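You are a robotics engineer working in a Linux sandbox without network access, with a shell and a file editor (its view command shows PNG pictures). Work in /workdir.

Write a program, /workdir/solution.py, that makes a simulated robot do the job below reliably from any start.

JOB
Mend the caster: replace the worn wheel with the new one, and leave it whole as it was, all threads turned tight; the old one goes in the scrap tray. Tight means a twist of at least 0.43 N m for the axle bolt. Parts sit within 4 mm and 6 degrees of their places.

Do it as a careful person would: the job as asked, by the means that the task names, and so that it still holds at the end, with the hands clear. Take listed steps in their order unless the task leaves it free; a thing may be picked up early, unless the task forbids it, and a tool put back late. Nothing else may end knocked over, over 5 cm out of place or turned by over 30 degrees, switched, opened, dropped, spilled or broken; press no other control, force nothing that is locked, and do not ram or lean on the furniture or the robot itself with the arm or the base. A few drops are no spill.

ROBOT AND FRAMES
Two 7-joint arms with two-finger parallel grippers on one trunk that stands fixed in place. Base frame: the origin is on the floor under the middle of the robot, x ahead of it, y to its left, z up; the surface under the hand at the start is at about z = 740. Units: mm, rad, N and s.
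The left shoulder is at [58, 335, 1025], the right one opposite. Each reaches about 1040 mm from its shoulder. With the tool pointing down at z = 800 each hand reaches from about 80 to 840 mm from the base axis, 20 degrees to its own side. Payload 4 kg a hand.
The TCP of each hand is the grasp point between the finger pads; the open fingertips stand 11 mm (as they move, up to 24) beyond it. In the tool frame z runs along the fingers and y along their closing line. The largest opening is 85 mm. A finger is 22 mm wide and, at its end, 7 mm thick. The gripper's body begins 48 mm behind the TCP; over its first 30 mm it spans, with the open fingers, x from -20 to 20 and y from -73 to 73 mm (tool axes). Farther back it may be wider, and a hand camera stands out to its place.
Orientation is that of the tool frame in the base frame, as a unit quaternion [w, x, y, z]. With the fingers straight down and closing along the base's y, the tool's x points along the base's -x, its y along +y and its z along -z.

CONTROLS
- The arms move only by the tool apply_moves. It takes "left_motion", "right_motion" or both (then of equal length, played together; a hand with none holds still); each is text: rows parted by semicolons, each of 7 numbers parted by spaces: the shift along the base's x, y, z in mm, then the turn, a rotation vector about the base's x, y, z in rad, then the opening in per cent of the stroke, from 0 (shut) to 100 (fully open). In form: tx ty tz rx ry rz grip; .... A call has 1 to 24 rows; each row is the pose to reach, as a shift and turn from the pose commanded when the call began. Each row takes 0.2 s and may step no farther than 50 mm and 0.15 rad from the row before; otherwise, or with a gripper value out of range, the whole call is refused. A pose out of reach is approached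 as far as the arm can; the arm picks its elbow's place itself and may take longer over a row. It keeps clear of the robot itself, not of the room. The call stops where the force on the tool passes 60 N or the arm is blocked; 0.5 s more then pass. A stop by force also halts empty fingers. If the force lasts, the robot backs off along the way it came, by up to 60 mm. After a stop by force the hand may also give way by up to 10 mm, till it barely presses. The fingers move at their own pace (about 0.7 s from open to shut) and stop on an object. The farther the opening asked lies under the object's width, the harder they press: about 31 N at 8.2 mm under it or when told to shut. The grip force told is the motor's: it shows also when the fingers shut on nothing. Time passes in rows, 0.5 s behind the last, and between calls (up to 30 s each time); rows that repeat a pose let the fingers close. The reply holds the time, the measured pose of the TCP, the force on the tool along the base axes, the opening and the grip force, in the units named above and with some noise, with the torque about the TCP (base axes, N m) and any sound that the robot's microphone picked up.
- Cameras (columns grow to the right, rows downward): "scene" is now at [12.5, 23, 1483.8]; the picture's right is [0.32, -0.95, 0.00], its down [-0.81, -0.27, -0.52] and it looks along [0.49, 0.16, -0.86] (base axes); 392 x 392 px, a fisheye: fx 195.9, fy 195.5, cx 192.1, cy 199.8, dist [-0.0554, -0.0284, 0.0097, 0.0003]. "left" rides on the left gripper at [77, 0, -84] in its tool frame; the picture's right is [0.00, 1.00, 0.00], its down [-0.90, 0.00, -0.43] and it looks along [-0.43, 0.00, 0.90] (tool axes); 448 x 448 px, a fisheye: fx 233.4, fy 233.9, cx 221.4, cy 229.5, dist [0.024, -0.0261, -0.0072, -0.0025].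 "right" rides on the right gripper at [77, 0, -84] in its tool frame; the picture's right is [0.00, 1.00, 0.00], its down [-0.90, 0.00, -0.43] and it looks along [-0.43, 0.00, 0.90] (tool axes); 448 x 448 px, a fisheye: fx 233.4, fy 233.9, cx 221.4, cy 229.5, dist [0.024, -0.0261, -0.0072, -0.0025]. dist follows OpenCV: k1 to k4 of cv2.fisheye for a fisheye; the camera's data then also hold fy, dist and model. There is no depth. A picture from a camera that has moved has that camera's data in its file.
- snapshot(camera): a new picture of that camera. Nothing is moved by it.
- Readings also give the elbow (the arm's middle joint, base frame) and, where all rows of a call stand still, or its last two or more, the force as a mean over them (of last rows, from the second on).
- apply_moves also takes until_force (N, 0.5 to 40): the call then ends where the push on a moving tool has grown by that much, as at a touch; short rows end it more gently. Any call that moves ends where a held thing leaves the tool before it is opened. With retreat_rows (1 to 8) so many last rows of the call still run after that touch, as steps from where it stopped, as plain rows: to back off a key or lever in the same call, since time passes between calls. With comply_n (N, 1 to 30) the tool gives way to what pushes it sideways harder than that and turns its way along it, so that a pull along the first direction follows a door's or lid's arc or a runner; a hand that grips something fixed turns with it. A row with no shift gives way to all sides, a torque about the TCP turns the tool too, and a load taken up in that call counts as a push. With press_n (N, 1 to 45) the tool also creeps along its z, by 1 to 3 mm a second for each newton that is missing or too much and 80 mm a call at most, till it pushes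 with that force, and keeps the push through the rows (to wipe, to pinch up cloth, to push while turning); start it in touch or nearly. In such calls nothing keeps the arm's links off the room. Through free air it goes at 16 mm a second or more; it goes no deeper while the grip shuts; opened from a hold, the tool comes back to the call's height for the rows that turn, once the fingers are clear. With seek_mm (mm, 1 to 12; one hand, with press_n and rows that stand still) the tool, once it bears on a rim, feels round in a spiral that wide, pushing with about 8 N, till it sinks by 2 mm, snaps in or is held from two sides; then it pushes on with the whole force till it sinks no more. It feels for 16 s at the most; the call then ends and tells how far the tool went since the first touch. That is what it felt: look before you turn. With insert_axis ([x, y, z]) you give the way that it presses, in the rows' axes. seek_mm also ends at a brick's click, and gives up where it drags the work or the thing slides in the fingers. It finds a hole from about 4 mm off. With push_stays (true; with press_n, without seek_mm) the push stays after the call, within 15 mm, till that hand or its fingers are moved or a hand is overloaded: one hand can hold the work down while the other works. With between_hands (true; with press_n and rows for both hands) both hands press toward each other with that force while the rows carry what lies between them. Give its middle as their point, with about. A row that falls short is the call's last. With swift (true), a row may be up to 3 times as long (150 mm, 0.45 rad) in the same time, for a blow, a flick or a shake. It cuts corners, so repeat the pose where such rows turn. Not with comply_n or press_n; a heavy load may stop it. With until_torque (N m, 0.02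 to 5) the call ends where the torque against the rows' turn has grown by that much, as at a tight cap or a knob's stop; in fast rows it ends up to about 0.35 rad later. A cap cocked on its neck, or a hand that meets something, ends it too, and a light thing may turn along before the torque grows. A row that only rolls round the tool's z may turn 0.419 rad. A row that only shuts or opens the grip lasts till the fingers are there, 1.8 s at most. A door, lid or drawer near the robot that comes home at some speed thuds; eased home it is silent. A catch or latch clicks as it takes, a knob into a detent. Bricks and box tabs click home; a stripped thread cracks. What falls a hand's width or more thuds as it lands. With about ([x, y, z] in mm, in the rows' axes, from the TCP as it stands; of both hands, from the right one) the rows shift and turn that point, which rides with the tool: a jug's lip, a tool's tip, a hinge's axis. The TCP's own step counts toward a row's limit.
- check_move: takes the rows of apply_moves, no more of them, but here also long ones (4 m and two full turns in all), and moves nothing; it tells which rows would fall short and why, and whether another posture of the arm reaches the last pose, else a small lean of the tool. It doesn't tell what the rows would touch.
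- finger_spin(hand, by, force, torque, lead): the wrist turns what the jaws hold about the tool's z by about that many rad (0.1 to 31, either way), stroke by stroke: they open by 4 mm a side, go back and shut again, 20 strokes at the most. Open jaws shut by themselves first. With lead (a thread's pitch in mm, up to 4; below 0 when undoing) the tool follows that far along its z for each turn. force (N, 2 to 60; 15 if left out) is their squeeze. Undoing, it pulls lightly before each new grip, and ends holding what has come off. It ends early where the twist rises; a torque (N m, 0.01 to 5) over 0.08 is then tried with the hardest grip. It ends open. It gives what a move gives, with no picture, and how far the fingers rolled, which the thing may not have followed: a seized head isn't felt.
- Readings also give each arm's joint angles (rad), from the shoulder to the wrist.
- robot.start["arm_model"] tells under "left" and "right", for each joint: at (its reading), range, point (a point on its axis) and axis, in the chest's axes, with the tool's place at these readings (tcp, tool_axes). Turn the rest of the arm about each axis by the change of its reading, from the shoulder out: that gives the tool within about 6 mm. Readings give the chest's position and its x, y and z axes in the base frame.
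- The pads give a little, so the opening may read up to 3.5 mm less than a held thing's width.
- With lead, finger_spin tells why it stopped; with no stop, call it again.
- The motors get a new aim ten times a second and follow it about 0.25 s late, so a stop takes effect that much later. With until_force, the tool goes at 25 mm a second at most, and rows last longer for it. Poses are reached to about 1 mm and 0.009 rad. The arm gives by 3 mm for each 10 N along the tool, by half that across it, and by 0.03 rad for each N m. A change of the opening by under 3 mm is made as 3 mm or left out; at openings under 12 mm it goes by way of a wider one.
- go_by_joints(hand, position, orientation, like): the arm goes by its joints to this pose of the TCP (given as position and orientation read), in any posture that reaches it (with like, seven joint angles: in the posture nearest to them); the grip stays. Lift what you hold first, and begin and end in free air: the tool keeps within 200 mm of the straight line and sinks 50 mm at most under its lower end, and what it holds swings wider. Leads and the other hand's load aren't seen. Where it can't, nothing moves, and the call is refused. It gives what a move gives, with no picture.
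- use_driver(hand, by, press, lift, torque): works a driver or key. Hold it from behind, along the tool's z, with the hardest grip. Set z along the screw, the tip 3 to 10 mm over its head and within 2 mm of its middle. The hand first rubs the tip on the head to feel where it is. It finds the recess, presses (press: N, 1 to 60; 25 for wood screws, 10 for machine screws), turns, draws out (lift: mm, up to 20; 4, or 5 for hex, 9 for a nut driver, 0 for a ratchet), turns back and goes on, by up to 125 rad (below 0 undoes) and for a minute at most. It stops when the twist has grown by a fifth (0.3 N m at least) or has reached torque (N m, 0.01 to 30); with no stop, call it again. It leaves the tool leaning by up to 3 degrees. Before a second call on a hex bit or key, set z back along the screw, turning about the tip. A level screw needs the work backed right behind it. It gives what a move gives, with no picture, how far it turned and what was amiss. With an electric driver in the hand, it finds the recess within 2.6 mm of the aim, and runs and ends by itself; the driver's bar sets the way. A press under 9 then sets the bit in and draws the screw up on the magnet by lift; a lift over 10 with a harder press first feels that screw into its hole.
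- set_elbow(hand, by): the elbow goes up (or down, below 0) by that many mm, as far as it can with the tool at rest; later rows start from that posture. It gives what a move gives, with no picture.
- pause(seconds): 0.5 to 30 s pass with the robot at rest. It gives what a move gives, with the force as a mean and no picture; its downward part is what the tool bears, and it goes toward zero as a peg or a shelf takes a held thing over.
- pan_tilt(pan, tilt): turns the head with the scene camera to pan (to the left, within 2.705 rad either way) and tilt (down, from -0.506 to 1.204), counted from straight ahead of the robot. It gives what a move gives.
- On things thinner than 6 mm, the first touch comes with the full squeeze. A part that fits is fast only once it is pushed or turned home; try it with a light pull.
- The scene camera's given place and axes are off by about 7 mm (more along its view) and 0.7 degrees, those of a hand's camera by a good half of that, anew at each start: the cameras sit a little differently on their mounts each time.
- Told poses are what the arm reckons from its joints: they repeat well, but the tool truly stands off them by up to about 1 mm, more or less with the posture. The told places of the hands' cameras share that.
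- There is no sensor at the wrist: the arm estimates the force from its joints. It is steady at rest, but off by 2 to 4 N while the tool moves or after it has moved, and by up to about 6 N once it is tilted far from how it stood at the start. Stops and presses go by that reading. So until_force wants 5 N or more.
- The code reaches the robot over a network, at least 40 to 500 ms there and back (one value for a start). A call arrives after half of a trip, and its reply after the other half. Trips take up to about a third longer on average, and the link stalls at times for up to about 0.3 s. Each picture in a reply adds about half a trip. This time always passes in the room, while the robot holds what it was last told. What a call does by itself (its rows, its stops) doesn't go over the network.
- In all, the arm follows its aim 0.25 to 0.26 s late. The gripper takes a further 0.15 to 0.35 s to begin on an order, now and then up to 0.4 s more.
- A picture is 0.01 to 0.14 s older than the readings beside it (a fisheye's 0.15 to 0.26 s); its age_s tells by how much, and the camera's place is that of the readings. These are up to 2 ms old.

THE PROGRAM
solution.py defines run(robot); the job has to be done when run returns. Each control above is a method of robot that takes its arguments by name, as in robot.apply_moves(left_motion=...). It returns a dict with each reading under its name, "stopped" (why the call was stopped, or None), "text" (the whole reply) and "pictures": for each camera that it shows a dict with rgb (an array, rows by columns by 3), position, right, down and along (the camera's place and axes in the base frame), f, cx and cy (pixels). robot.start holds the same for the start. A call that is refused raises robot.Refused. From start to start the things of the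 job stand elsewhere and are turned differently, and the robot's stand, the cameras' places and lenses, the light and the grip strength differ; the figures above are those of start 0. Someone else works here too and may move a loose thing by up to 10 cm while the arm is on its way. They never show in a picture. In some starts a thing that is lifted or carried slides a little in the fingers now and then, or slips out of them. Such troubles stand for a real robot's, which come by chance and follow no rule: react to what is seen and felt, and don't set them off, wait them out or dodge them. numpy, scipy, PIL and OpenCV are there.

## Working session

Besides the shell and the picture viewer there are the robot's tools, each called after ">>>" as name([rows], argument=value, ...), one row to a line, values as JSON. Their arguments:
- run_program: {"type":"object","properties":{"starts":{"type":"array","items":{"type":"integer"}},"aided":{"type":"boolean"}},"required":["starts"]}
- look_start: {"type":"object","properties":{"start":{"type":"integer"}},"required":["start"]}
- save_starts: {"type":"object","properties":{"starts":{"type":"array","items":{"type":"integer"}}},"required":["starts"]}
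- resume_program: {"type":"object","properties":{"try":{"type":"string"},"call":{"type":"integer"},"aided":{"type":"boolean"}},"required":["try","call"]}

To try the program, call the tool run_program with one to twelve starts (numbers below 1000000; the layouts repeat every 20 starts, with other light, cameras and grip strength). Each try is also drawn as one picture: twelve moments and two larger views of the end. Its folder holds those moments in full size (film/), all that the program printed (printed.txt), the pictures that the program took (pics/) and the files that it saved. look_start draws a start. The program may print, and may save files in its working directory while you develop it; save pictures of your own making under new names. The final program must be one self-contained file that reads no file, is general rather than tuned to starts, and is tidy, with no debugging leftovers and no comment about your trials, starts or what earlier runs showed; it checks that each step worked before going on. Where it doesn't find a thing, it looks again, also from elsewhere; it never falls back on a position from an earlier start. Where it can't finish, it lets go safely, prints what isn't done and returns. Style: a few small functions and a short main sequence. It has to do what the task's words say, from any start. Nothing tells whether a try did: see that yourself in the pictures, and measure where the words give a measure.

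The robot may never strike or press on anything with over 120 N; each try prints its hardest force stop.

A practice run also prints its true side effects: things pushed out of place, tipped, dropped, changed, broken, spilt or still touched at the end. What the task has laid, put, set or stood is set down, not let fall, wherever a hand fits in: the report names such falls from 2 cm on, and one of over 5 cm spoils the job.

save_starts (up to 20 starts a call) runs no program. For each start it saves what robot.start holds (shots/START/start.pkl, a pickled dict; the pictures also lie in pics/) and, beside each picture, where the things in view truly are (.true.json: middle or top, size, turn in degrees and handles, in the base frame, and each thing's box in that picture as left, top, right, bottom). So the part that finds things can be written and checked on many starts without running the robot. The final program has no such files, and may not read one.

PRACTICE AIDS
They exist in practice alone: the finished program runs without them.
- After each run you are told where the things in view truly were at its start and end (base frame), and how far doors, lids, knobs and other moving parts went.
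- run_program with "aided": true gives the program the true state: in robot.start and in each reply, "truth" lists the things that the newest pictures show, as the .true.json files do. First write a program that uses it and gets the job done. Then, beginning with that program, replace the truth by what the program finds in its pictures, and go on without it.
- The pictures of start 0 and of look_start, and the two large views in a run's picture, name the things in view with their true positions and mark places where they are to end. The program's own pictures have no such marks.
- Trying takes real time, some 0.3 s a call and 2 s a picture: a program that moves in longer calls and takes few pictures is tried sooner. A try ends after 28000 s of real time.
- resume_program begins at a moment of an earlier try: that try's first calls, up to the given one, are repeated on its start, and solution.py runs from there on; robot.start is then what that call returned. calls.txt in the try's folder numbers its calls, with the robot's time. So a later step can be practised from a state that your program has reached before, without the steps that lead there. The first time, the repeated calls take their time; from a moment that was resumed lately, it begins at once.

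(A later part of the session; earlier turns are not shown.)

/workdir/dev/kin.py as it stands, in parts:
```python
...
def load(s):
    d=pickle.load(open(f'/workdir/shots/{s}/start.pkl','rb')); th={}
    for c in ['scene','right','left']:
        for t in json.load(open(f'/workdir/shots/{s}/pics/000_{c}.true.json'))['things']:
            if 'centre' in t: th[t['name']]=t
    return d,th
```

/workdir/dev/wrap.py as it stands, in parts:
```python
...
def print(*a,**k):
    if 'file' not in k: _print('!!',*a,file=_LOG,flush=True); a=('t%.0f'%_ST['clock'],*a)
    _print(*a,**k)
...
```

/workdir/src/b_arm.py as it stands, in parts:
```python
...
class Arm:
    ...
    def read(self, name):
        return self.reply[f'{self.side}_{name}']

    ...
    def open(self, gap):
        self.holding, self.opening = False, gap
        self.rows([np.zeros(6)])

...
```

```bash
cd /workdir && cat src/e_job.py
```

```text
# ---------------------------------------------------------------- the job

VANTAGES = [(480, -120, 0.0), (600, -380, 0.0), (560, 130, 0.6), (420, -330, -1.2), (420, 60, 1.6)]
HEIGHTS = {LEG.name: FORK_TOP, NEW_WHEEL.name: STAND_WHEEL + HALF_WHEEL, KEY.name: KEY_TOP, TRAY.name: TRAY_RIM}
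KEY_GRIP, TIGHT = 17, 0.78


def lean(top, hole):
    """The direction of a shaft that stands in a hole of the block, unless that has been moved."""
    return unit(at(hole, BLOCK_TOP - 21) - top) if apart(top, hole) < 8 else -UP


class Job:
    """The steps of the repair. Each of them may be begun again after a miss."""

    def __init__(self, robot):
        self.left, self.hand = Arm(robot, 'left'), Arm(robot, 'right')
        self.places, self.failed_carries = {}, []
        self.overview = self.carry = self.key_azimuth = self.front = None
        self.key_tip = KEY_LENGTH - KEY_GRIP

    def attempt(self, step, *arguments):
        for _ in range(4):
            try:
                return step(*arguments)
            except Miss as miss:
                print(f'{step.__name__}: {miss}')
                with suppress(Miss):
                    self.hand.back_off()
                    self.left.back_off()
        raise GiveUp(step.__name__)

    # ------------------------------------------------------------ finding things

    def guesses(self, shape, height):
        """Where the thing was last seen, then where it shows from other sides."""
        if shape.name in self.places:
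            yield at(self.places[shape.name], height)
        for x, y, azimuth in VANTAGES:
            seen = self.hand.look(np.array([x, y, TABLE]), 490, azimuth).find(shape, at(BENCH, height), 480)
            if seen.match > 0.5:
                yield seen.centre

    def sight(self, shape, guess, distance=170, reach=110):
        """Measures a thing near the guess from straight above; None if it is not there."""
        for _ in range(3):
            seen = self.hand.look(guess, distance).find(shape, guess, reach)
            if seen.match < 0.45:
                break
            if apart(seen.centre, guess) < 12 and seen.share > 0.55:
                self.places[shape.name] = seen.centre
                return seen
            guess = seen.centre
        return None

    def locate(self, shape, height=None, distance=170, reach=110):
        for guess in self.guesses(shape, height or HEIGHTS[shape.name]):
            seen = self.sight(shape, guess, distance, reach)
            if seen:
                return seen
        raise Miss(f'the {shape.name} is not to be seen')

    def survey(self):
        self.left.park()
        x, y, azimuth = VANTAGES[0]
        view = self.hand.look(np.array([x, y, TABLE]), 490, azimuth)
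        self.hand.camera_gain = colour_gain(view)
        self.overview = View(view.picture, self.hand.camera_error, self.hand.camera_gain)
        for shape in (LEG, NEW_WHEEL, KEY, TRAY):
            seen = self.overview.find(shape, at(BENCH, HEIGHTS[shape.name]), 480)
            if seen.match > 0.5:
                self.places[shape.name] = seen.centre

    def calibrate(self):
        centre = self.locate(NEW_WHEEL).centre
        views = [self.hand.look(centre, distance, self.hand.outward(centre) + turn)
                 for distance, turn in ((170, -1.5), (260, -1.5), (260, 1.5), (170, 1.5))]
        self.hand.camera_error = mounting_error([(view, view.find(NEW_WHEEL, centre, 30)) for view in views])

    def find_bolt_hole(self):
        self.places[BOLT_HOLE.name] = self.locate(KEY).centre
        self.locate(BOLT_HOLE, BLOCK_TOP, 220, 80)

    def free_spot(self):
        """A bare place on the bench, well away from everything, for the cover to wait."""
        points, hsv = self.overview.plan(BENCH, 120, 4)
        room = 4 * cv2.distanceTransform(np.uint8(cv2.blur(wood(hsv), (3, 3)) > 0.3), cv2.DIST_L2, 5)
        room = np.minimum(room, np.linalg.norm(points - at(self.places[KEY.name], TABLE), axis=2) - 70)
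        wish = at((self.places[LEG.name] + self.places[KEY.name]) / 2, TABLE)
        worth = np.minimum(room, 100) - 0.15 * np.linalg.norm(points - wish, axis=2)
        return points.reshape(-1, 3)[worth.argmax()]

    def obstacles(self, caster):
        """What a level hand has to keep clear of, as upright cylinders: robot, room and work."""
        def beside(x, y, radius, top):
            return (*(caster.centre + turned(UP * caster.yaw) @ (x, y, 0))[:2], radius, top)

        x, y, _ = caster.centre
        return [(0, 0, 60, 2000), (60, 330, 60, 1000), (60, -330, 60, 1000),
                (0, 0, 3000, TABLE - 5), (x, y + 1750, 1000, 2000), (x, y - 1750, 1000, 2000), (x + 700, y, 450, 1010),
                beside(-110, 0, 55, FORK_TOP + 6), beside(-30, 45, 5, FORK_TOP), beside(-30, -45, 5, FORK_TOP),
                (*self.places[KEY.name][:2], 60, KEY_TOP), (*self.places[TRAY.name][:2], 100, TRAY_RIM),
                (*self.places[COVER.name][:2], 15, TABLE + 18)]

    # ------------------------------------------------------------ a key or bolt that has fallen

    def stand_up(self, shape, hole, width, depth, length):
        """Stands the thing in the hole; the depth and length of its shaft count from the tool's point."""
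        self.places.pop(shape.name, None)
        self.attempt(self.pick_fallen, shape, width)
        self.attempt(self.stand_in_hole, hole, depth, length)

    def pick_fallen(self, shape, width):
        hand = self.hand
        seen = self.locate(shape, TABLE + 7, 220)
        along = heading(seen.yaw)
        grip, axes = seen.centre - 8 * along, frame(along - UP, along + UP)
        hand.open(width + 22)
        hand.shift(UP * 60)
        hand.swing(grip + UP * 170, axes)
        hand.move((grip + UP * 100, axes))
        expect(hand.touch(grip, axes), 'the fingers did not meet the bench')
        hand.shift(UP * 1.5)
        hand.grasp(width, shape.name)
        hand.move((grip + UP * 280, axes), step=25)

    def stand_in_hole(self, hole, depth, length):
        hand, out = self.hand, heading(self.hand.outward(hole))
        expect(hand.holding, 'it has fallen again')
        place, axes = hole - depth * out, frame(out - UP, -out - UP)
        hand.swing(at(place, TABLE + 280), axes)
        hand.peck(place, axes, hole[2] + length, hole[2] + length - 40)
        hand.back_off()

    # ------------------------------------------------------------ the cover

    def pull_cover(self):
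        """A short tug gets the cover off before the loose holder can follow it."""
        hand = self.hand
        self.places[COVER.name] = self.locate(LEG).centre
        cover = self.locate(COVER, COVER_TOP, reach=20).centre
        hand.pick(cover + UP * 8, hand.over(cover), 25, 'cover')
        hand.rows([(0, 0, 22, 0, 0, 0)])
        if hand.position[2] < COVER_TOP + 24:
            hand.rows([(0, 0, -z, 0, 0, 0) for z in range(2, 23, 4)])
            hand.release()
            raise Miss('the cover sticks')

    def lay_cover_down(self):
        hand = self.hand
        spot = self.places[COVER.name] = self.free_spot()
        if hand.holding:
            hand.travel(at(spot, TABLE + 50), hand.over(spot))
            expect(hand.touch(at(spot, TABLE + 20), hand.axes), 'the cover did not meet the bench')
            hand.release()

    def put_cover_on(self):
        hand = self.hand
        if not hand.holding:
            cover = self.locate(COVER, TABLE + 18, 220).centre
            hand.pick(cover + UP * 8, hand.over(cover), 25, 'cover')
        axle = self.locate(LEG).centre
        hand.travel(at(axle, COVER_TOP + 32), hand.over(axle))
        hand.settle(at(axle, COVER_TOP + 32), hand.over(axle))
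        hand.touch(at(axle, COVER_TOP + 6), hand.over(axle))
        hand.rows([np.zeros(6)] * 3, press_n=8, seek_mm=2)
        hand.release()
        self.places[COVER.name] = axle

    def press_cover(self):
        hand = self.hand
        caster = self.locate(LEG)
        cover = self.locate(COVER, COVER_TOP).centre
        hand.feel(cover)
        hand.rows([np.zeros(6)] * 6, press_n=42)
        if 'snap' not in str(hand.reply.get('heard')):
            hand.rows([(0, 0, -3, 0, 0, 0)] * 3)
        hand.rows([(0, 0, 40, 0, 0, 0)])
        gap = hand.feel(cover) - hand.feel(caster.centre - 32 * heading(caster.yaw))
        hand.shift(UP * 50)
        expect(gap < 0.9, 'the cover does not sit down on the fork')

    # ------------------------------------------------------------ the key

    def find_key(self):
        try:
            return self.locate(KEY)
        except Miss:
            self.stand_up(FALLEN_KEY, self.locate(EMPTY_BLOCK, BLOCK_TOP, 220).centre, 6, 16, 72)
            self.places[KEY.name] = self.places[EMPTY_BLOCK.name]
            return self.locate(KEY)

    def take_key(self):
        """Grips the handle by its sides, in line with the shaft however that leans in its hole."""
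        hand, key = self.hand, self.find_key()
        shaft = lean(key.centre, self.places.get(EMPTY_BLOCK.name, key.centre))
        if self.key_azimuth is None:
            self.key_azimuth = nearest_half_turn(key.yaw, hand.outward(key.centre))
        self.places[EMPTY_BLOCK.name], self.key_tip = key.centre, KEY_LENGTH - KEY_GRIP
        axes = frame(shaft, heading(nearest_half_turn(key.yaw, self.key_azimuth)))
        hand.pick(key.centre + KEY_GRIP * shaft, axes, 18, 'key')
        hand.draw_out(-45 * shaft, KEY_TOP + 145)

    def return_key(self):
        if not self.hand.holding:
            self.take_key()
        hole = self.locate(EMPTY_BLOCK, BLOCK_TOP, 300).centre
        rim = BLOCK_TOP + self.key_tip
        self.hand.insert(hole, down(self.key_azimuth), rim, rim - 42)
        expect(self.sight(KEY, at(hole, KEY_TOP), reach=20), 'the key does not stand in its block')

    def aim_key(self):
        """Brings the key over the bolt; gives the tool's place when the key's tip rests on the bolt's head."""
        hand = self.hand
        if not hand.holding:
            self.take_key()
        caster = self.locate(LEG, distance=240)
        beside = at(caster.centre - 18 * heading(caster.yaw), FORK_TOP)
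        hand.travel(beside + UP * (self.key_tip + 22), hand.axes)
        expect(hand.touch(beside + UP * (self.key_tip - 6), hand.axes), 'the key did not meet the fork')
        self.key_tip = hand.position[2] - FORK_TOP
        head = at(caster.centre, hand.position[2] + BOLT_HEAD)
        hand.move((at(hand.position, head[2] + 10), hand.axes), (head + UP * 10, hand.axes))
        return head

    def stroke(self, head, way, radius):
        """Turns the key in a spiral till it drops into the socket, then turns on; tells whether that did it."""
        hand, limit = self.hand, {'until_torque': 0.3} if way < 0 else {}
        hand.roll(wrap(hand.outward(head) - azimuth_of(hand.axes[:, 0])) - way * 2.2)
        hand.settle(head + UP * 8, hand.axes)
        hand.touch(head - UP * 7, hand.axes)
        idle, stopped = hand.read('ft_torque')[2], False
        if hand.position[2] > head[2] - 3:
            radii = radius * np.minimum(np.arange(1, 25) / 19, np.arange(23, -1, -1) / 5)
            spiral = [(*r * heading(i * TURN / 7), 0, 0, way * 0.12 * (i + 1)) for i, r in enumerate(radii)]
            stopped = hand.rows(spiral, press_n=4, **limit)
        if hand.position[2] > head[2] - 3:
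            return False
        stopped = stopped or hand.roll(way * 1.5, 0.15, **limit)
        return way > 0 or stopped and self.twist_home(idle)

    def twist_home(self, idle):
        """Turns on in small steps, reading the twist at rest; tells whether it has stayed high."""
        twists = [0.0]
        while len(twists) < 20 and np.mean(twists[-2:]) < TIGHT:
            self.hand.roll(-0.04)
            twists.append(self.hand.read('ft_torque')[2] - idle)
        self.hand.roll(0.1)
        return np.mean(twists[-2:]) >= TIGHT

    def draw_key(self, way):
        """Takes the twist off the key, which would hold it in the socket, and lifts it out."""
        clear = self.hand.position + UP * 12
        for _ in range(4):
            self.hand.roll(-way * 0.05)
            if not self.hand.touch(clear, self.hand.axes, 7):
                return self.hand.shift(UP * 30)
        raise Miss('the key sticks in the socket')

    def turn_bolt(self, way):
        for radius in (2, 2, 3.25, 3.25, 4.5):
            done = self.stroke(self.aim_key(), way, radius)
            self.draw_key(way)
            if done:
                return
        raise Miss('the key does not turn the bolt')

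    def loosen_bolt(self):
        self.turn_bolt(1)

    def tighten_bolt(self):
        self.turn_bolt(-1)

    # ------------------------------------------------------------ the bolt

    def bolt_is_in_fork(self):
        return self.hand.feel(self.locate(LEG).centre) > BOLT_HEAD / 2

    def rescue_bolt(self):
        """Sees to it that a bolt which is neither held nor in the block stands in the fork."""
        if not self.bolt_is_in_fork():
            self.stand_up(FALLEN_BOLT, self.places[LEG.name], 8, 20, 56)

    def park_bolt(self):
        hand = self.hand
        if not hand.holding:
            self.rescue_bolt()
            axle = self.places[LEG.name]
            hand.pick(axle + UP * 25, hand.over(axle), 13, 'bolt')
            hand.spin(1)
            axle = self.locate(LEG).centre
            hand.pick(axle + UP * 26, slanted(hand.over(axle)), 13, 'bolt')
            hand.draw_out(UP * 20, FORK_TOP + 111)
        hole = self.locate(BOLT_HOLE, BLOCK_TOP, 260).centre
        hand.insert(hole, slanted(hand.over(hole)), BLOCK_TOP + 83, BLOCK_TOP + 41)
        expect(self.sight(BOLT, hole + UP * 28, 200, 15), 'the bolt does not stand in the block')

    def put_bolt_in(self):
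        hand = self.hand
        if not hand.holding:
            bolt = self.sight(BOLT, self.places[BOLT.name], 200)
            if not bolt:
                return self.rescue_bolt()
            shaft = lean(bolt.centre, self.places[BOLT_HOLE.name])
            hand.pick(bolt.centre - 7 * shaft, slanted(frame(shaft, heading(hand.outward(bolt.centre)))), 13, 'bolt')
            hand.draw_out(-45 * shaft, FORK_TOP + 110)
        axle = self.locate(LEG, distance=200).centre
        return hand.insert(axle, slanted(hand.over(axle)), FORK_TOP + 77, FORK_TOP + 28)

    def run_bolt_down(self):
        hand = self.hand
        axle = self.locate(LEG).centre
        hand.pick(axle + UP * (hand.feel(axle + UP * BOLT_HEAD) + BOLT_HEAD + 16), hand.over(axle), 13, 'bolt')
        hand.spin(-1)
        expect(hand.feel(axle + UP * BOLT_HEAD) < 2.5, 'the bolt does not take its thread')

    # ------------------------------------------------------------ the wheels

    def take_wheel(self, name, first, last, obstacles, crowding):
        """Plans for both arms; the left one leaves the right free to look, but must not be in its way."""
        plans = [Carry(self.left, first, last, np.array(obstacles + crowding), self.failed_carries),
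                 Carry(self.hand, first, last, np.array(obstacles), self.failed_carries)]
        plans[1].cost += 1
        self.carry = min(plans, key=lambda plan: plan.cost)
        self.failed_carries.append(self.carry)
        self.hand.park()
        self.carry.take(name)
        self.failed_carries.clear()

    def pull_worn_wheel(self):
        tray = at(self.locate(TRAY, distance=280).centre, TRAY_FLOOR + 43)
        wheel = self.locate(NEW_WHEEL).centre
        caster = self.locate(LEG)
        axle = at(caster.centre, FORK_WHEEL)
        pulled = axle + 85 * heading(caster.yaw)
        first = [(axle + UP * 150, 0, 40), (axle, 0, 40), (axle, 0, 0), (pulled, 0, 0), (pulled + UP * 110, 0.1, 0)]
        last = [(tray + UP * 130, 0.7, 0), (tray, 0.7, 8), (tray + UP * 60, 0.7, 70)]
        self.take_wheel('worn wheel', first, last, self.obstacles(caster) + [(*wheel[:2], 50, wheel[2])],
                        [(*wheel[:2], 70, 2000)])
        if self.carry.arm.touch(*self.carry.first[3], 10):
            self.carry.arm.touch(*self.carry.first[2])
            self.carry.arm.open(46)
            raise Miss('the worn wheel sticks in the fork')
        self.places[GUARD.name] = at(pulled, FORK_WHEEL + HALF_WHEEL + 8)

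    def scrap_worn_wheel(self):
        carry, arm = self.carry, self.carry.arm
        above, (position, axes), away = carry.last
        if arm.holding:
            if arm is self.left:
                self.hand.park()
            arm.move(carry.first[-1], *carry.middle, above, (position + UP * 30, axes), step=35)
            expect(arm.touch(position - UP * 20, axes), 'the worn wheel did not meet the tray')
            arm.open(85)
            arm.move((arm.position - 60 * axes[:, 2], axes), away, step=20)
            arm.shift(UP * 70)
            arm.park()
        tray = at(self.places[TRAY.name], TRAY_FLOOR + HALF_WHEEL)
        wheel = self.hand.look(tray, 280).find(SCRAP, tray, 60)
        expect(wheel.match > 0.45, 'the worn wheel is not in the tray')
        if arm is self.hand:
            self.places[GUARD.name] = wheel.centre + UP * (HALF_WHEEL + 8)

    def move_guard(self):
        hand = self.hand
        if not hand.holding:
            guard = self.locate(GUARD, self.places[GUARD.name][2], 210, 60).centre
            azimuth = self.carry.start + np.pi if self.left.holding else hand.outward(guard)
            hand.pick(guard + UP * 13, down(azimuth), 56, 'guard')
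            hand.draw_out(UP * 24, FORK_TOP + 100)
        hub = self.locate(NEW_WHEEL, distance=215).centre
        hand.insert(hub, hand.over(hub), hub[2] + 41, hub[2] + 21)
        self.places[GUARD.name] = hub

    def change_over(self):
        """The left hand holds the worn wheel while its guard is taken; the right one first has to lay it down."""
        steps = [self.move_guard, self.scrap_worn_wheel]
        for step in steps if self.carry.arm is self.left else steps[::-1]:
            self.attempt(step)

    def take_new_wheel(self):
        caster = self.locate(LEG)
        wheel = at(self.locate(GUARD, STAND_WHEEL + HALF_WHEEL + 8).centre, STAND_WHEEL)
        self.front, axle = heading(caster.yaw), at(caster.centre, FORK_WHEEL)
        before = axle + 100 * self.front
        first = [(wheel + UP * 160, 0.1, 40), (wheel, 0.1, 40), (wheel, 0.1, 0), (wheel + UP * 110, 0.1, 0)]
        last = [(before + UP * 95, 0.04, 0), (before, 0.04, 0), (axle, 0.04, 0),
                (axle, 0.04, 40), (axle + UP * 150, 0.04, 40)]
        self.take_wheel('new wheel', first, last, self.obstacles(caster) + [(*wheel[:2], 12, wheel[2] - 8)], [])
        self.carry.arm.shift(UP * 20, step=6)
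        self.carry.arm.move(self.carry.first[-1], *self.carry.middle, self.carry.last[0], step=35)

    def fit_new_wheel(self):
        """The wheel with its guard barely passes between the legs, so the hand tries it at several heights."""
        if not self.carry.arm.holding:
            self.take_new_wheel()
        arm, (home, axes) = self.carry.arm, self.carry.last[2]
        arm.move((home + 100 * self.front + UP * 3, axes), step=30)
        arm.touch(home + 66 * self.front + UP * 3, axes, 8)
        for i in range(12):
            rise = UP * 0.7 * ((i + 1) // 2) * (1 if i % 2 else -1)
            arm.move((home + 60 * self.front + rise, axes))
            arm.touch(home - 4 * self.front + rise, axes, 6)
            if apart(arm.position, home) < 22:
                arm.shift(self.front)
                arm.open(46)
                arm.move(self.carry.last[3], step=12)
                arm.move(self.carry.last[4], step=30)
                return arm.park()
        raise Miss('the new wheel does not go into the fork')

    def centre_new_wheel(self):
        """Nudges the wheel, by its guard, till its bore lies under the hole in the fork."""
        hand = self.hand
        for tolerance in (1.0, 1.3, 1.6, 2.0):
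            caster = self.locate(LEG)
            wheel = hand.look(caster.centre, 170).find(NEW_WHEEL, at(caster.centre, FORK_WHEEL + HALF_WHEEL), 25)
            expect(wheel.match > 0.4, 'the new wheel is not in the fork')
            if apart(wheel.centre, caster.centre) < tolerance:
                return
            front = heading(caster.yaw)
            grip = caster.centre + front * ((wheel.centre - caster.centre) @ front) + UP * 7.5
            axes = down(nearest_half_turn(caster.yaw, hand.outward(caster.centre)))
            hand.pick(grip, axes, 56, 'guard')
            hand.touch(at(caster.centre, grip[2]), axes, 8)
            hand.release()
        raise Miss('the new wheel is not centred in the fork')

    def clear_away(self):
        self.hand.park()


def run(robot):
    job = Job(robot)
    steps = [job.survey, job.calibrate, job.find_bolt_hole,
             job.pull_cover, job.lay_cover_down, job.loosen_bolt, job.return_key, job.park_bolt,
             job.pull_worn_wheel, job.change_over, job.fit_new_wheel, job.centre_new_wheel,
             job.put_bolt_in, job.run_bolt_down, job.tighten_bolt, job.return_key,
             job.put_cover_on, job.press_cover, job.clear_away]
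    for number, step in enumerate(steps):
        try:
            job.attempt(step)
        except (GiveUp, robot.Refused):
            job.hand.let_go()
            job.left.let_go()
            print('Not done:', ', '.join(rest.__name__.replace('_', ' ') for rest in steps[number:]))
            return
```

```bash
cd /workdir && cat src/c_see.py src/d_rim.py; cat dev/wrap.py mk.sh ex.sh
```

```text
# ---------------------------------------------------------------- seeing

Shape = namedtuple('Shape', 'name colour outline period')
Sighting = namedtuple('Sighting', 'centre yaw growth match share')


def circle(radius, spread=np.pi, count=72):
    """Points and normals of a circle, or of its part within the spread about the x axis."""
    return np.array([(radius * heading(a), heading(a)) for a in np.linspace(-spread, spread, count)])


def edge(start, end, count=20):
    """Points and normals of a straight edge with the inside on its left."""
    start, end = at(start, 0), at(end, 0)
    return np.array([(point, cross(unit(end - start), UP)) for point in np.linspace(start, end, count)])


def rectangle(length, width, x=0, y=0):
    corners = np.array([(1, -1), (1, 1), (-1, 1), (-1, -1), (1, -1)]) * (length / 2, width / 2) + (x, y)
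    return np.concatenate([edge(a + (b - a) * 0.12, b + (a - b) * 0.12) for a, b in zip(corners, corners[1:])])


def tee(head, shaft, grip):
    """A lying key or bolt, pointing along x: length and width of its parts, and how far behind the grip the head ends."""
    return np.r_[rectangle(*head, -grip - head[0] / 2)[20:], rectangle(*shaft, shaft[0] / 2 - grip)[np.r_[:40, 60:80]]]


def tint(low, high, saturation):
    """A shade that passes one half where a hue between low and high (degrees) is that saturated."""
    def shade(hsv):
        off = abs((hsv[..., 0] - (low + high) / 2 + 180) % 360 - 180) - (high - low) / 2
        return np.clip(0.5 + np.minimum(-off / 8, (hsv[..., 1] - saturation) * 4), 0, 1) * (hsv[..., 2] > 25)
    return shade


def steel(hsv):
    return np.clip(np.minimum(1.3 - hsv[..., 1] / 0.3, hsv[..., 2] / 100 - 0.6), 0, 1)


def dark(hsv):
    return np.clip(1.5 - hsv[..., 2] / 85, 0, 1)


def grey_or_orange(hsv):
    return np.maximum(np.clip(1.5 - hsv[..., 1] / 0.2, 0, 1), orange(hsv))


red, orange, yellow = tint(-25, 12, 0.25), tint(8, 28, 0.48), tint(41, 75, 0.3)
wood, green = tint(18, 50, 0.15), tint(90, 170, 0.2)
TURN = 2 * np.pi
LEG = Shape('caster', steel, np.r_[circle(22.3, 1.45, 40), edge((0, 22.4), (-56, 28.8)), edge((-56, -28.8), (0, -22.4))], TURN)
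COVER = Shape('bolt cover', red, circle(12.3), 0)
GUARD = Shape('thread guard', yellow, circle(28), 0)
NEW_WHEEL = Shape('new wheel', red, circle(DISC_RADIUS), 0)
KEY = Shape('hex key', orange, rectangle(80, 18), TURN / 2)
BOLT = Shape('axle bolt', steel, circle(6.5), 0)
BOLT_HOLE = Shape('hole for the bolt', dark, rectangle(9.5, 9.5), TURN / 4)
EMPTY_BLOCK = Shape('tool block', dark, np.r_[rectangle(8.3, 8.3), rectangle(9.5, 9.5, -35, 50)], TURN)
TRAY = Shape('scrap tray', green, rectangle(170, 150), TURN / 2)
SCRAP = Shape('worn wheel', lambda hsv: 1 - green(hsv), circle(49), 0)
FALLEN_KEY = Shape('fallen key', grey_or_orange, tee((18, 80), (94, 6.5), 30), TURN)
FALLEN_BOLT = Shape('fallen bolt', grey_or_orange, tee((8, 13), (62, 8), 14), TURN)


class View:
    """A picture and its camera, whose mounting error (shift, turn) and colour cast are taken out."""

    def __init__(self, picture, error, gain=1.0):
        told = np.array([picture['right'], picture['down'], picture['along']]).T
        self.position = picture['position'] + told @ error[:3]
        self.axes = told @ turned(error[3:])
        self.picture, self.rgb = picture, np.float32(picture['rgb'] * gain)

    def colours(self, points):
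        """Hue, saturation and value at a two-dimensional array of points."""
        local = (points - self.position) @ self.axes
        radius = np.hypot(local[..., 0], local[..., 1]) + 1e-9
        angle = np.arctan2(radius, local[..., 2])
        scale = np.where(angle < 1.3, angle * np.polyval([*self.picture['dist'][::-1], 1], angle ** 2), 9) / radius
        u = self.picture['cx'] + self.picture['f'] * scale * local[..., 0]
        v = self.picture['cy'] + self.picture['fy'] * scale * local[..., 1]
        rgb = cv2.remap(self.rgb, np.float32(u), np.float32(v), cv2.INTER_LINEAR)
        return cv2.cvtColor(rgb, cv2.COLOR_RGB2HSV)

    def plan(self, centre, cells, step):
        """The points of a level grid around the centre, and their colours."""
        x, y = np.mgrid[-cells:cells + 1, -cells:cells + 1] * step
        points = centre + np.dstack([x, y, 0 * x])
        return points, self.colours(points)

    def find(self, shape, near, half):
        """The best match for the shape in a level square around the point."""
        size = np.linalg.norm(shape.outline[:, 0], axis=1).max() + 4
        step = 1 if half < 150 else 2
        rim = int(size / step)
        points, hsv = self.plan(near, int(half / step) + rim, step)
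        shade, best = np.float32(shape.colour(hsv)), (-1, near, 0)
        for yaw in np.arange(0, shape.period + 0.01, 3 / size):
            template = np.zeros((2 * rim + 1, 2 * rim + 1), np.float32)
            for side in (-1, 1):
                spots = (shape.outline[:, 0] + 2.5 * side * shape.outline[:, 1]) @ turned(UP * yaw).T
                np.add.at(template, tuple(np.int32(np.round(spots.T[:2] / step)) + rim), -side / len(spots))
            _, match, _, (j, i) = cv2.minMaxLoc(cv2.matchTemplate(shade, template, cv2.TM_CCORR))
            if match > best[0]:
                best = match, points[i + rim, j + rim], yaw
        return self.fit(shape, *best)

    def fit(self, shape, match, centre, yaw):
        """Lays the outline onto the edges of its colour, and tells the share of it that fits."""
        growth = 0.0
        for width in (3.5, 2.0, 2.0):
            spokes, normals = (shape.outline[:, i] @ turned(UP * yaw).T for i in range(2))
            offsets = growth + np.arange(-width - 1, width + 1, 0.1)
            shade = shape.colour(self.colours((centre + spokes)[:, None] + offsets[:, None] * normals[:, None]))
            fall = -gaussian_filter1d(shade, 6, axis=1, order=1)[:, 10:-10]
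            found, clear = offsets[10 + fall.argmax(1)], fall.max(1) > 0.012
            model = np.c_[normals[:, :2], np.cross(spokes, normals)[:, 2] / 30, np.ones(len(found))]
            change = least_squares(lambda x: np.r_[(model @ x - found)[clear], 0.1 * x], np.zeros(4),
                                   loss='soft_l1', f_scale=0.2).x
            centre, yaw, growth = centre + at(change, 0), yaw + change[2] / 30, change[3]
        return Sighting(centre, yaw, growth, match, np.mean(clear & (abs(model @ change - found) < 1)))


def colour_gain(view):
    """Factors for red, green and blue that give the bench its usual colour."""
    hsv = view.plan(BENCH, 60, 4)[1]
    usual = np.median(hsv[wood(hsv) > 0.5], axis=0).reshape(1, 1, 3)
    return np.array([185, 158, 117]) / cv2.cvtColor(usual, cv2.COLOR_HSV2RGB).ravel()


def mounting_error(sightings):
    """The camera's error that makes views of the new wheel from several sides agree."""
    def misfit(x):
        radii = []
        for view, seen in sightings:
            true = View(view.picture, x[:6])
            rim = seen.centre + circle(DISC_RADIUS + seen.growth)[::9, 0]
            rays = (rim - view.position) @ view.axes @ true.axes.T
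            points = true.position + rays * (seen.centre[2] - true.position[2]) / rays[:, 2:]
            radii += [apart(point, x[6:]) - DISC_RADIUS for point in points]
        return np.r_[radii, x[:3] / 15, x[3:6] * 40]

    result = least_squares(misfit, np.r_[np.zeros(6), sightings[0][1].centre[:2]], x_scale='jac')
    expect(abs(result.fun[:-6]).max() < 1.5, 'the views of the new wheel do not agree')
    return result.x[:6]


# ---------------------------------------------------------------- carrying a wheel by its rim

# The hand as balls (x, y, z, radius in the tool frame), and how far the joints turn.
HAND = np.array([(x, sign * y, z, r) for sign in (-1, 1)
                 for x, y, z, r in [(0, 22, -5, 11), (0, 34, -35, 14), (0, 50, -60, 18), (0, 50, -85, 18), (60, 27, -168, 22)]]
                + [(0, 0, -z, 46) for z in range(110, 290, 35)] + [(0, 0, -310, 55), (80, 0, -88, 24), (62, 0, -120, 18)])
JOINT_RANGE = np.array([9, 2.2, 9, 2.53, 3.05, 2.04, 3.05])


def rim_pose(station, azimuth, flip):
    """The tool's pose for a wheel's centre, the hand's pitch and its distance from the grip."""
    centre, pitch, back = station
    axes = frame(-heading(azimuth) * np.cos(pitch) - UP * np.sin(pitch), flip * cross(UP, heading(azimuth)))
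    return centre - (56 + back) * axes[:, 2], axes


def strain(side, pose, obstacles):
    """Grows steeply as the arm nears its limits or the hand an upright cylinder (x, y, radius, top)."""
    joints, _, wrist = posture(side, *pose)
    span = np.linalg.norm(wrist - shoulder(side))
    balls = (pose[0] + HAND[:, :3] @ pose[1].T)[:, None]
    beside = np.linalg.norm(balls[..., :2] - obstacles[:, :2], axis=2) - obstacles[:, 2]
    above = balls[..., 2] - obstacles[:, 3]
    gaps = (np.hypot(beside.clip(0), above.clip(0)) - HAND[:, 3:]).min(0)
    margins = np.r_[gaps, 100 * (JOINT_RANGE - abs(joints)), 725 - span]
    return np.exp(-margins.clip(-200) / 12).sum()


class Carry:
    """The easiest way for an arm to take a wheel through some stations, over a middle one, and on through others."""

    def __init__(self, arm, first, last, obstacles, failed):
        middle = [tuple(a + (b - a) * t for a, b in zip(first[-1], last[0])) for t in (1 / 3, 2 / 3)]
        azimuths = np.radians(np.arange(70, 311, 5))
        i, j = np.indices((len(azimuths), len(azimuths)))
        self.arm, self.cost = arm, np.inf
        for flip in (-1, 1):
            start, one, two, end = (
                np.array([sum(strain(arm.side, rim_pose(s, a, flip), obstacles) for s in group) for a in azimuths])
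                for group in (first, middle[:1], middle[1:], last))
            start += sum(4 * (abs(azimuths - plan.start) < 0.4) for plan in failed if plan.arm is arm)
            costs = start[i] + one[(2 * i + j + 1) // 3] + two[(i + 2 * j + 1) // 3] + end[j] + 0.002 * abs(i - j)
            if costs.min() < self.cost:
                self.cost, self.flip = costs.min(), flip
                self.start, self.end = azimuths[i.flat[costs.argmin()]], azimuths[j.flat[costs.argmin()]]
        self.first = [rim_pose(s, self.start, self.flip) for s in first]
        self.middle = [rim_pose(s, a, self.flip) for s, a in zip(middle, np.linspace(self.start, self.end, 4)[1:])]
        self.last = [rim_pose(s, self.end, self.flip) for s in last]

    def take(self, name):
        """Comes down in front of the wheel and grips its rim."""
        above, before, grip = self.first[:3]
        self.arm.open(46)
        self.arm.swing(*above)
        self.arm.move(before, step=30)
        self.arm.settle(*before)
        expect(not self.arm.touch(*grip, 8), f'the fingers met something before the {name}')
        self.arm.grasp(2 * HALF_WHEEL - 1, name)




# ---- development log
import traceback as _tb
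_LOG=open('log.txt','w'); _T={}; _ST={'clock':0,'n':0}
def _l(*a): print(*a,file=_LOG,flush=True)
def _f(v,n=1): return '['+' '.join('%.*f'%(n,x) for x in v)+']'
class _Robot:
    def __init__(s,r): s.r=r; s.start=r.start; s.Refused=r.Refused
    def __getattr__(s,name):
        def call(**k):
            x=getattr(s.r,name)(**k); _ST['clock']=x.get('clock',_ST['clock']); _ST['n']+=1
            if name=='snapshot':
                for t in x.get('truth',[]):
                    if 'centre' in t: _T[t['name']]=t
                _l('  #%d snap'%_ST['n'],'; '.join('%s %s y%.0f t%.0f'%(t['name'][-9:],_f(t['centre'],0),t['yaw'],t['tilt']) for t in x.get('truth',[]) if 'centre' in t and t['name'] not in('leaflet','wheel stand','scrap tray')))
            elif name!='pause':
                h=k.get('hand') or ('left' if 'left_motion' in k else 'right')
                o={a:b for a,b in k.items() if a not in('left_motion','right_motion','hand','position','orientation','like')}
                _l('  #%d %.0f %s %s %s F%s tz%.2f gap%.1f q7 %.2f %s %s'%(_ST['n'],x['clock'],h[0],name if name!='apply_moves' else '',_f(x[h+'_position']),_f(x[h+'_contact_force'],0),x[h+'_ft_torque'][2],x[h+'_finger_gap'],x[h+'_joint angles'][6],o or '',(x['stopped'] or '')[:90]),
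                   ' '.join('%s=%s'%(a,b) for a,b in x.items() if 'sound' in a or 'heard' in a))
            return x
        return call
_attempt=Job.attempt
def _att(self,step,*a):
    _l('== %s %.0f'%(step.__name__,_ST['clock'])); return _attempt(self,step,*a)
Job.attempt=_att
_find=View.find
def _fi(self,shape,*a,**k):
    s=_find(self,shape,*a,**k); _l('    see %s %s y%.0f g%.1f m%.2f s%.2f'%(shape.name,_f(s.centre),np.degrees(s.yaw),s.growth,s.match,s.share)); return s
View.find=_fi
_print=print
def print(*a,**k):
    if 'file' not in k: _print('!!',*a,file=_LOG,flush=True); a=('t%.0f'%_ST['clock'],*a)
    _print(*a,**k)
_run=run
def run(robot):
    try: _run(_Robot(robot))
    except Exception: print(_tb.format_exc()[-500:])
    print('end')
cd /workdir; cat src/*.py > solution.py; [ "$1" = final ] || cat dev/wrap.py >> solution.py; python -m pyflakes solution.py 2>/dev/null; python -c "import ast;ast.parse(open('solution.py').read())"; wc -l solution.py
cd /workdir; cat src/*.py dev/exlib.py $1 > solution.py
```

```bash
cd /workdir && cat dev/lg.py dev/sum.py; ls runs | tail -20; python dev/lg.py 048_start18 park_bolt pull_worn_wheel | cut -c1-220 | head -60
```

```text
import sys,re
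# lg.py run from_step [to_step] [-a]: compact log
a=[x for x in sys.argv[1:] if x[0]!='-']; every='-a' in sys.argv; truth='-t' in sys.argv
L=open(f'/workdir/runs/{a[0]}/log.txt').read().split('\n'); on=False
for l in L:
    if a[1].isdigit():
        m=re.match(r'  #(\d+)',l)
        if m: on=int(a[1])<=int(m.group(1))<=int(a[2])
    elif l.startswith('=='):
        if len(a)>2: on=(on or l.startswith('== '+a[1])) and not l.startswith('== '+a[2])
        else: on=l.startswith('== '+a[1])
    if not on: continue
    if ' snap ' in l and not truth: continue
    if re.match(r'  #\d+ \d+ [rl]  .*q7 \S+\s*$',l) and not every: continue
    l=l.replace("'",'').replace('stopped in row','row').replace('until_force','uf').replace('until_torque','ut')
    l=re.sub(r' \((right|left) hand\)','',l); l=re.sub(r': the force on the tool changed.*',' F',l); l=re.sub(r': the torque grew.*',' T',l)
    print(re.sub(' +',' ',l).strip()[:230])
import sys,re,glob
# sum.py NNN : one line per run: misses, pecks, strokes, sounds
for d in sorted(glob.glob(f'/workdir/runs/{sys.argv[1]}_*'),key=lambda x:int(x.split('start')[1])):
    t=open(d+'/log.txt').read(); out=[]
    for name,body in re.findall(r'== (\w+) \d+\n(.*?)(?=\n== |\Z)',t,re.S):
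        n5=len(re.findall(r"'until_force': 5\}",body)); n6=len(re.findall(r"'until_force': 6\}",body))
        if name in('return_key','park_bolt','move_guard','put_bolt_in'): 
            n=n5-(name=='park_bolt')
            if n>1: out.append(f'{name}:{n}')
        if name in('loosen_bolt','tighten_bolt'):
            n=body.count('see caster')
            if n>1: out.append(f'{name}:{n}')
        if name=='fit_new_wheel' and n6>1: out.append(f'fit:{n6}')
        if name=='centre_new_wheel': out.append('nudge:%d'%(body.count('see new wheel')-1))
        if name=='tighten_bolt': out.append('tz%.2f'%max(map(float,re.findall(r'tz(-?[\d.]+)',body))))
    print(d.split('_start')[1],*out,*re.findall(r'heard=(\w+)',t),'|',*[x[:70]+';' for x in re.findall(r'!! (.*)',t) if x!='end'])
041_start102
041_start103
041_start104
041_start105
041_start106
041_start107
041_start108
041_start109
041_start110
041_start111
041_start112
042_start5
043_start8
044_start8
045_start4
046_start3
047_start3
048_start18
048_start4
048_start8
== park_bolt 141
see caster [604.0 -74.6 854.0] y196 g0.6 m0.93 s1.00
#90 150 r [604.2 -73.8 886.3] F[-0 -0 2] tz0.03 gap0.0 q7 0.24 {uf: 5} row 5 F
#95 156 r [604.5 -74.5 879.3] F[1 -0 1] tz0.04 gap30.7 q7 0.24 {uf: 8}
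#97 231 r finger_spin [602.9 -74.3 882.5] F[-1 -0 -0] tz-0.03 gap20.9 q7 2.81 {by: -31, lead: -1.25, force: 20}
#98 266 r finger_spin [604.1 -74.4 888.8] F[-0 0 -1] tz0.08 gap13.2 q7 2.79 {by: -31, lead: -1.25, force: 20} it has come off its thread and is still held
#102 278 r go_by_joints [603.2 -74.3 989.9] F[-0 2 -0] tz0.00 gap28.8 q7 0.00
see caster [603.9 -74.5 854.0] y196 g0.6 m0.91 s1.00
#108 285 r [603.6 -74.5 879.6] F[-1 -1 0] tz0.09 gap31.9 q7 -0.01 {uf: 8}
#110 288 r [604.3 -74.5 900.0] F[-1 1 0] tz-0.18 gap12.7 q7 -0.02 {uf: 10}
see hole for the bolt [766.5 -378.8 790.0] y86 g-0.9 m0.94 s1.00
#118 302 r [766.4 -379.2 828.8] F[-1 0 1] tz0.06 gap12.7 q7 0.04 {uf: 5}
see axle bolt [766.4 -378.6 818.0] y0 g-1.6 m0.73 s1.00
```

```bash
cd /workdir && python dev/lg.py 048_start18 110 124 -a -t | cut -c1-260; python dev/lg.py 048_start8 park_bolt pull_worn_wheel | cut -c1-200 | head -50
```

```text
#110 288 r [604.3 -74.5 900.0] F[-1 1 0] tz-0.18 gap12.7 q7 -0.02 {uf: 10}
#111 290 r [603.6 -74.6 964.8] F[-0 1 -2] tz-0.08 gap12.7 q7 -0.02
#112 293 r [690.6 -372.4 966.1] F[0 -0 -0] tz-0.02 gap12.7 q7 0.04
#114 snap er holder [656 -59 799] y-74 t0; new wheel [712 -235 809] y-104 t0; ead guard [603 -74 834] y-74 t0; axle bolt [684 -371 919] y-78 t8; olt cover [596 -248 749] y-91 t0; orn wheel [603 -74 826] y-74 t0; hex key [715 -411 
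see hole for the bolt [766.5 -378.8 790.0] y86 g-0.9 m0.94 s1.00
#115 296 r [766.9 -379.7 891.1] F[-1 1 0] tz-0.15 gap12.7 q7 0.04
#116 297 r [766.0 -378.6 889.9] F[0 -0 -0] tz-0.02 gap12.7 q7 0.04
#117 298 r [766.0 -378.5 890.9] F[0 -1 -0] tz0.01 gap12.7 q7 0.04
#118 302 r [766.4 -379.2 828.8] F[-1 0 1] tz0.06 gap12.7 q7 0.04 {uf: 5}
#119 303 r [766.4 -379.2 829.1] F[-1 0 2] tz0.04 gap28.3 q7 0.04
#120 304 r [760.1 -378.8 867.0] F[-0 -0 -1] tz0.15 gap28.3 q7 0.04
#121 305 r [690.5 -373.0 936.1] F[-0 0 1] tz-0.08 gap28.3 q7 0.04
#123 snap er holder [656 -59 799] y-74 t0; new wheel [712 -235 809] y-104 t0; ead guard [603 -74 834] y-74 t0; axle bolt [736 -375 794] y-96 t89; olt cover [596 -248 749] y-91 t0; orn wheel [603 -74 826] y-74 t0; hex key [714 -410
see axle bolt [766.4 -378.6 818.0] y0 g-1.6 m0.73 s1.00
== pull_worn_wheel 306
#124 311 r [552.3 116.9 975.7] F[0 1 0] tz-0.08 gap28.3 q7 -0.01
== park_bolt 139
see caster [455.9 3.1 854.0] y183 g0.4 m0.94 s1.00
#87 148 r [456.5 3.3 886.5] F[-1 -1 2] tz-0.12 gap0.0 q7 0.49 {uf: 5} row 5 F
#91 154 r [456.0 2.8 878.6] F[1 1 3] tz-0.03 gap30.8 q7 0.50 {uf: 8}
#93 230 r finger_spin [456.0 1.6 882.8] F[1 1 2] tz-0.05 gap20.9 q7 2.94 {by: -31, lead: -1.25, force: 20}
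#94 265 r finger_spin [456.0 1.1 889.4] F[-1 -0 -1] tz-0.12 gap12.8 q7 2.94 {by: -31, lead: -1.25, force: 20} it has come off its thread and is still held
#98 278 r go_by_joints [456.1 1.1 989.7] F[1 0 0] tz-0.11 gap28.8 q7 0.01
see caster [456.1 3.0 854.0] y183 g0.4 m0.92 s1.00
#105 287 r [456.2 3.6 879.6] F[-0 0 1] tz-0.12 gap31.7 q7 -0.01 {uf: 8}
#107 290 r [456.9 3.2 879.6] F[2 0 2] tz-0.01 gap12.8 q7 -0.01 {uf: 10} row 3 F
#108 291 r [456.5 3.2 880.0] F[2 0 1] tz-0.07 gap12.8 q7 -0.01 {uf: 5}
!! park_bolt: it sticks in its seat
see caster [455.4 2.9 854.0] y183 g0.4 m0.90 s1.00
#117 303 r [455.1 3.1 891.0] F[1 0 1] tz-0.06 gap0.0 q7 -0.01 {uf: 5} row 4 F
#122 310 r [455.6 3.4 879.5] F[-0 0 1] tz-0.07 gap30.8 q7 -0.01 {uf: 8}
#124 321 r finger_spin [455.2 0.7 885.0] F[2 1 -1] tz-0.20 gap12.8 q7 2.96 {by: -31, lead: -1.25, force: 20} it has come off its thread and is still held
#128 334 r go_by_joints [456.0 0.3 985.7] F[0 1 1] tz-0.10 gap28.4 q7 -0.00
see caster [455.3 3.1 854.0] y183 g0.5 m0.93 s1.00
#134 342 r [455.6 2.7 880.4] F[0 0 2] tz-0.26 gap31.7 q7 0.02 {uf: 8}
#136 344 r [455.6 1.6 880.2] F[1 -1 1] tz-0.13 gap12.8 q7 0.01 {uf: 10} row 3 F
#137 345 r [455.6 1.7 880.2] F[1 -2 1] tz-0.12 gap12.8 q7 0.01 {uf: 5}
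!! park_bolt: it sticks in its seat
see caster [455.4 2.2 854.0] y184 g0.4 m0.90 s1.00
#146 356 r [454.7 1.2 891.2] F[-0 0 1] tz-0.17 gap0.0 q7 0.01 {uf: 5} row 3 F
#149 361 r [454.9 2.5 878.4] F[0 1 1] tz-0.16 gap30.8 q7 -0.01 {uf: 8}
#151 429 r finger_spin [455.9 0.5 885.5] F[-0 1 -2] tz-0.25 gap12.8 q7 2.92 {by: -31, lead: -1.25, force: 20} it has come off its thread and is still held
#155 442 r go_by_joints [456.1 1.2 986.5] F[-1 0 -0] tz-0.18 gap28.8 q7 0.00
see caster [455.3 2.2 854.0] y184 g0.4 m0.92 s1.00
#162 451 r [455.1 1.8 880.1] F[0 0 3] tz-0.07 gap31.7 q7 -0.01 {uf: 8}
#164 453 r [455.3 1.7 880.2] F[-0 -0 1] tz-0.08 gap12.8 q7 -0.00 {uf: 10} row 3 F
#165 454 r [455.2 1.6 880.2] F[-1 0 1] tz-0.07 gap12.8 q7 -0.00 {uf: 5}
!! park_bolt: it sticks in its seat
see caster [455.0 2.3 854.0] y184 g0.4 m0.90 s1.00
#174 465 r [454.1 1.8 891.4] F[-0 -0 2] tz-0.01 gap0.0 q7 -0.01 {uf: 5} row 4 F
#179 472 r [454.0 2.0 877.9] F[-1 0 1] tz-0.25 gap30.8 q7 -0.01 {uf: 8}
#181 535 r finger_spin [455.0 0.8 885.8] F[-0 0 -0] tz-0.32 gap12.8 q7 -1.07 {by: -31, lead: -1.25, force: 20} it has come off its thread and is still held
#185 542 r go_by_joints [456.5 1.1 985.8] F[0 1 0] tz-0.23 gap29.3 q7 -0.00
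see caster [454.7 2.3 854.0] y184 g0.4 m0.93 s1.00
#193 551 r [455.0 2.8 880.0] F[-1 -1 1] tz-0.01 gap29.3 q7 0.01 {uf: 8}
#195 554 r [455.4 2.0 880.0] F[1 1 1] tz-0.11 gap12.3 q7 0.01 {uf: 10} row 3 F
#196 556 r [455.6 2.5 882.4] F[-1 1 0] tz-0.12 gap12.3 q7 0.01 {uf: 5}
!! park_bolt: it sticks in its seat
!! Not done: park bolt, pull worn wheel, change over, fit new wheel, centre new wheel, put bolt in, run bolt down, tighten bolt, return key, put cover on, press cover, clear away
!! end
```

```bash
cd /workdir && ls shots | head -30; python - <<'E'
import json,glob,numpy as np
for s in range(20):
    T={}
    for f in glob.glob(f'shots/{s}/pics/*.true.json')+glob.glob(f'shots/{s}/*.true.json'):
        d=json.load(open(f))
        d=d if isinstance(d,list) else d.get('things',d)
        for t in d: T[t['name']]=t
    if s==0: print({k:{a:b for a,b in v.items() if a!='box'} for k,v in T.items()})
    break
E
```

```text
0
1
10
11
12
13
14
15
16
17
18
19
2
3
4
5
6
7
8
9
{'caster holder': {'name': 'caster holder', 'centre': [491.0, 82.0, 799.0], 'size': [150.0, 190.0, 118.0], 'yaw': -90.0, 'tilt': 0, 'foot_top_z': [740.0, 858.0]}, 'new wheel': {'name': 'new wheel', 'centre': [459.0, -175.0, 809.0], 'size': [100.0, 100.0, 28.0], 'yaw': -93.0, 'tilt': 0, 'foot_top_z': [795.0, 823.0]}, 'thread guard': {'name': 'thread guard', 'centre': [436.0, 83.0, 834.0], 'size': [56.0, 56.0, 28.0], 'yaw': -90.0, 'tilt': 0, 'foot_top_z': [820.0, 848.0]}, 'bolt cover': {'name': 'bolt cover', 'centre': [436.0, 83.0, 863.0], 'size': [25.0, 25.0, 18.0], 'yaw': -90.0, 'tilt': 0, 'foot_top_z': [854.0, 872.0]}, 'worn wheel': {'name': 'worn wheel', 'centre': [436.0, 83.0, 826.0], 'size': [100.0, 100.0, 28.0], 'yaw': -90.0, 'tilt': 0, 'foot_top_z': [812.0, 840.0]}, 'scrap tray': {'name': 'scrap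 tray', 'centre': [460.0, 330.0, 760.0], 'size': [170.0, 150.0, 40.0], 'yaw': -90.0, 'tilt': 0, 'foot_top_z': [740.0, 780.0]}, 'wheel stand': {'name': 'wheel stand', 'centre': [459.0, -175.0, 770.0], 'size': [80.0, 80.0, 61.0], 'yaw': -93.0, 'tilt': 0, 'foot_top_z': [740.0, 801.0]}, 'hex key': {'name': 'hex key', 'centre': [517.0, -359.0, 804.0], 'size': [80.0, 18.0, 112.0], 'yaw': -65.0, 'tilt': 0, 'foot_top_z': [748.0, 860.0]}}
```

```bash
cd /workdir && python - <<'E'
import re,glob,collections,numpy as np
D=collections.defaultdict(list)
for f in glob.glob('runs/03[5-9]*/log.txt')+glob.glob('runs/04*/log.txt'):
    for n,z,g,m,s in re.findall(r'see (.*?) \[\S+ \S+ (\S+)\] y\S+ g(\S+) m(\S+) s(\S+)',open(f).read()):
        if float(m)>.45 and float(s)>.55: D[n].append((float(g),float(m),float(s)))
for n,v in D.items():
    v=np.array(v); print(n,len(v),'g',np.percentile(v[:,0],[0,2,50,98,100]).round(1),'m',np.percentile(v[:,1],[0,5,50]).round(2),'s',np.percentile(v[:,2],[0,5,50]).round(2))
E
grep -n "def park_bolt" -A32 old/src_035/e_job.py | head -70
```

```text
caster 176 g [0.1 0.2 0.5 1.7 2. ] m [0.7  0.81 0.91] s [0.8 0.9 1. ]
new wheel 139 g [-1.9 -1.7 -0.1  1.7  1.9] m [0.71 0.72 0.99] s [0.72 0.74 1.  ]
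scrap tray 30 g [-2.3 -2.1 -0.6  2.3  3.3] m [0.5  0.66 1.  ] s [0.7  0.71 1.  ]
bolt cover 27 g [-0.5 -0.5 -0.3  0.   0. ] m [1. 1. 1.] s [1. 1. 1.]
hex key 53 g [-0.3 -0.3 -0.2  2.1  3.4] m [0.47 0.6  0.95] s [0.65 0.7  0.85]
tool block 19 g [-1.6 -1.6 -1.  -0.4 -0.4] m [0.6  0.62 0.82] s [0.94 0.94 1.  ]
hole for the bolt 40 g [-1.3 -1.1 -0.6 -0.3 -0.2] m [0.63 0.85 0.95] s [1. 1. 1.]
thread guard 33 g [-0.7 -0.7 -0.4  1.4  1.5] m [0.89 0.94 1.  ] s [0.96 0.98 1.  ]
axle bolt 22 g [-2.1 -2.  -1.6  0.6  0.6] m [0.54 0.55 0.66] s [0.81 0.86 1.  ]
worn wheel 2 g [0.6 0.6 0.7 0.8 0.8] m [0.73 0.73 0.74] s [0.9  0.9  0.92]
231:    def park_bolt(self):
232-        hand = self.hand
233-        if not hand.holding:
234-            axle = self.locate(LEG).centre
235-            free = hand.pick(axle + UP * 25.5, down(hand.outward(axle)), 13, 'bolt', 20)
236-            expect(free, 'the bolt does not come out')
237-            hand.shift(UP * 65, step=20)
238-        hole = self.locate(BOLT_HOLE, BLOCK_TOP, 260).centre
239-        hand.insert(hole, down(hand.outward(hole)), BLOCK_TOP + 82, BLOCK_TOP + 40)
240-        hand.release()
241-        self.places[BOLT.name] = hole
242-
243-    def put_bolt_in(self):
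244-        hand = self.hand
245-        if not hand.holding:
246-            head = self.locate(BOLT, BLOCK_TOP + 28, 200).centre
247-            shaft = lean(head, self.places[BOLT_HOLE.name])
248-            hand.pick(head - 7 * shaft, frame(shaft, heading(hand.outward(head))), 13, 'bolt', 45)
249-            hand.shift(UP * (FORK_TOP + 110 - hand.position[2]))
250-        axle = self.locate(LEG, distance=200).centre
251-        hand.insert(axle, down(hand.outward(axle)), FORK_TOP + 77, FORK_TOP + 27)
252-        hand.release()
253-        self.turns = 0.0
254-
255-    # ------------------------------------------------------------ the wheels
256-
257-    def best_carry(self, first, last, obstacles, crowding):
258-        """Plans for both arms; the left one leaves the right free to look, but must not be in its way."""
259-        plans = [Carry(self.left, first, last, np.array(obstacles + crowding)),
260-                 Carry(self.hand, first, last, np.array(obstacles))]
261-        plans[1].cost += 1
262-        return min(plans, key=lambda plan: plan.cost)
263-
```

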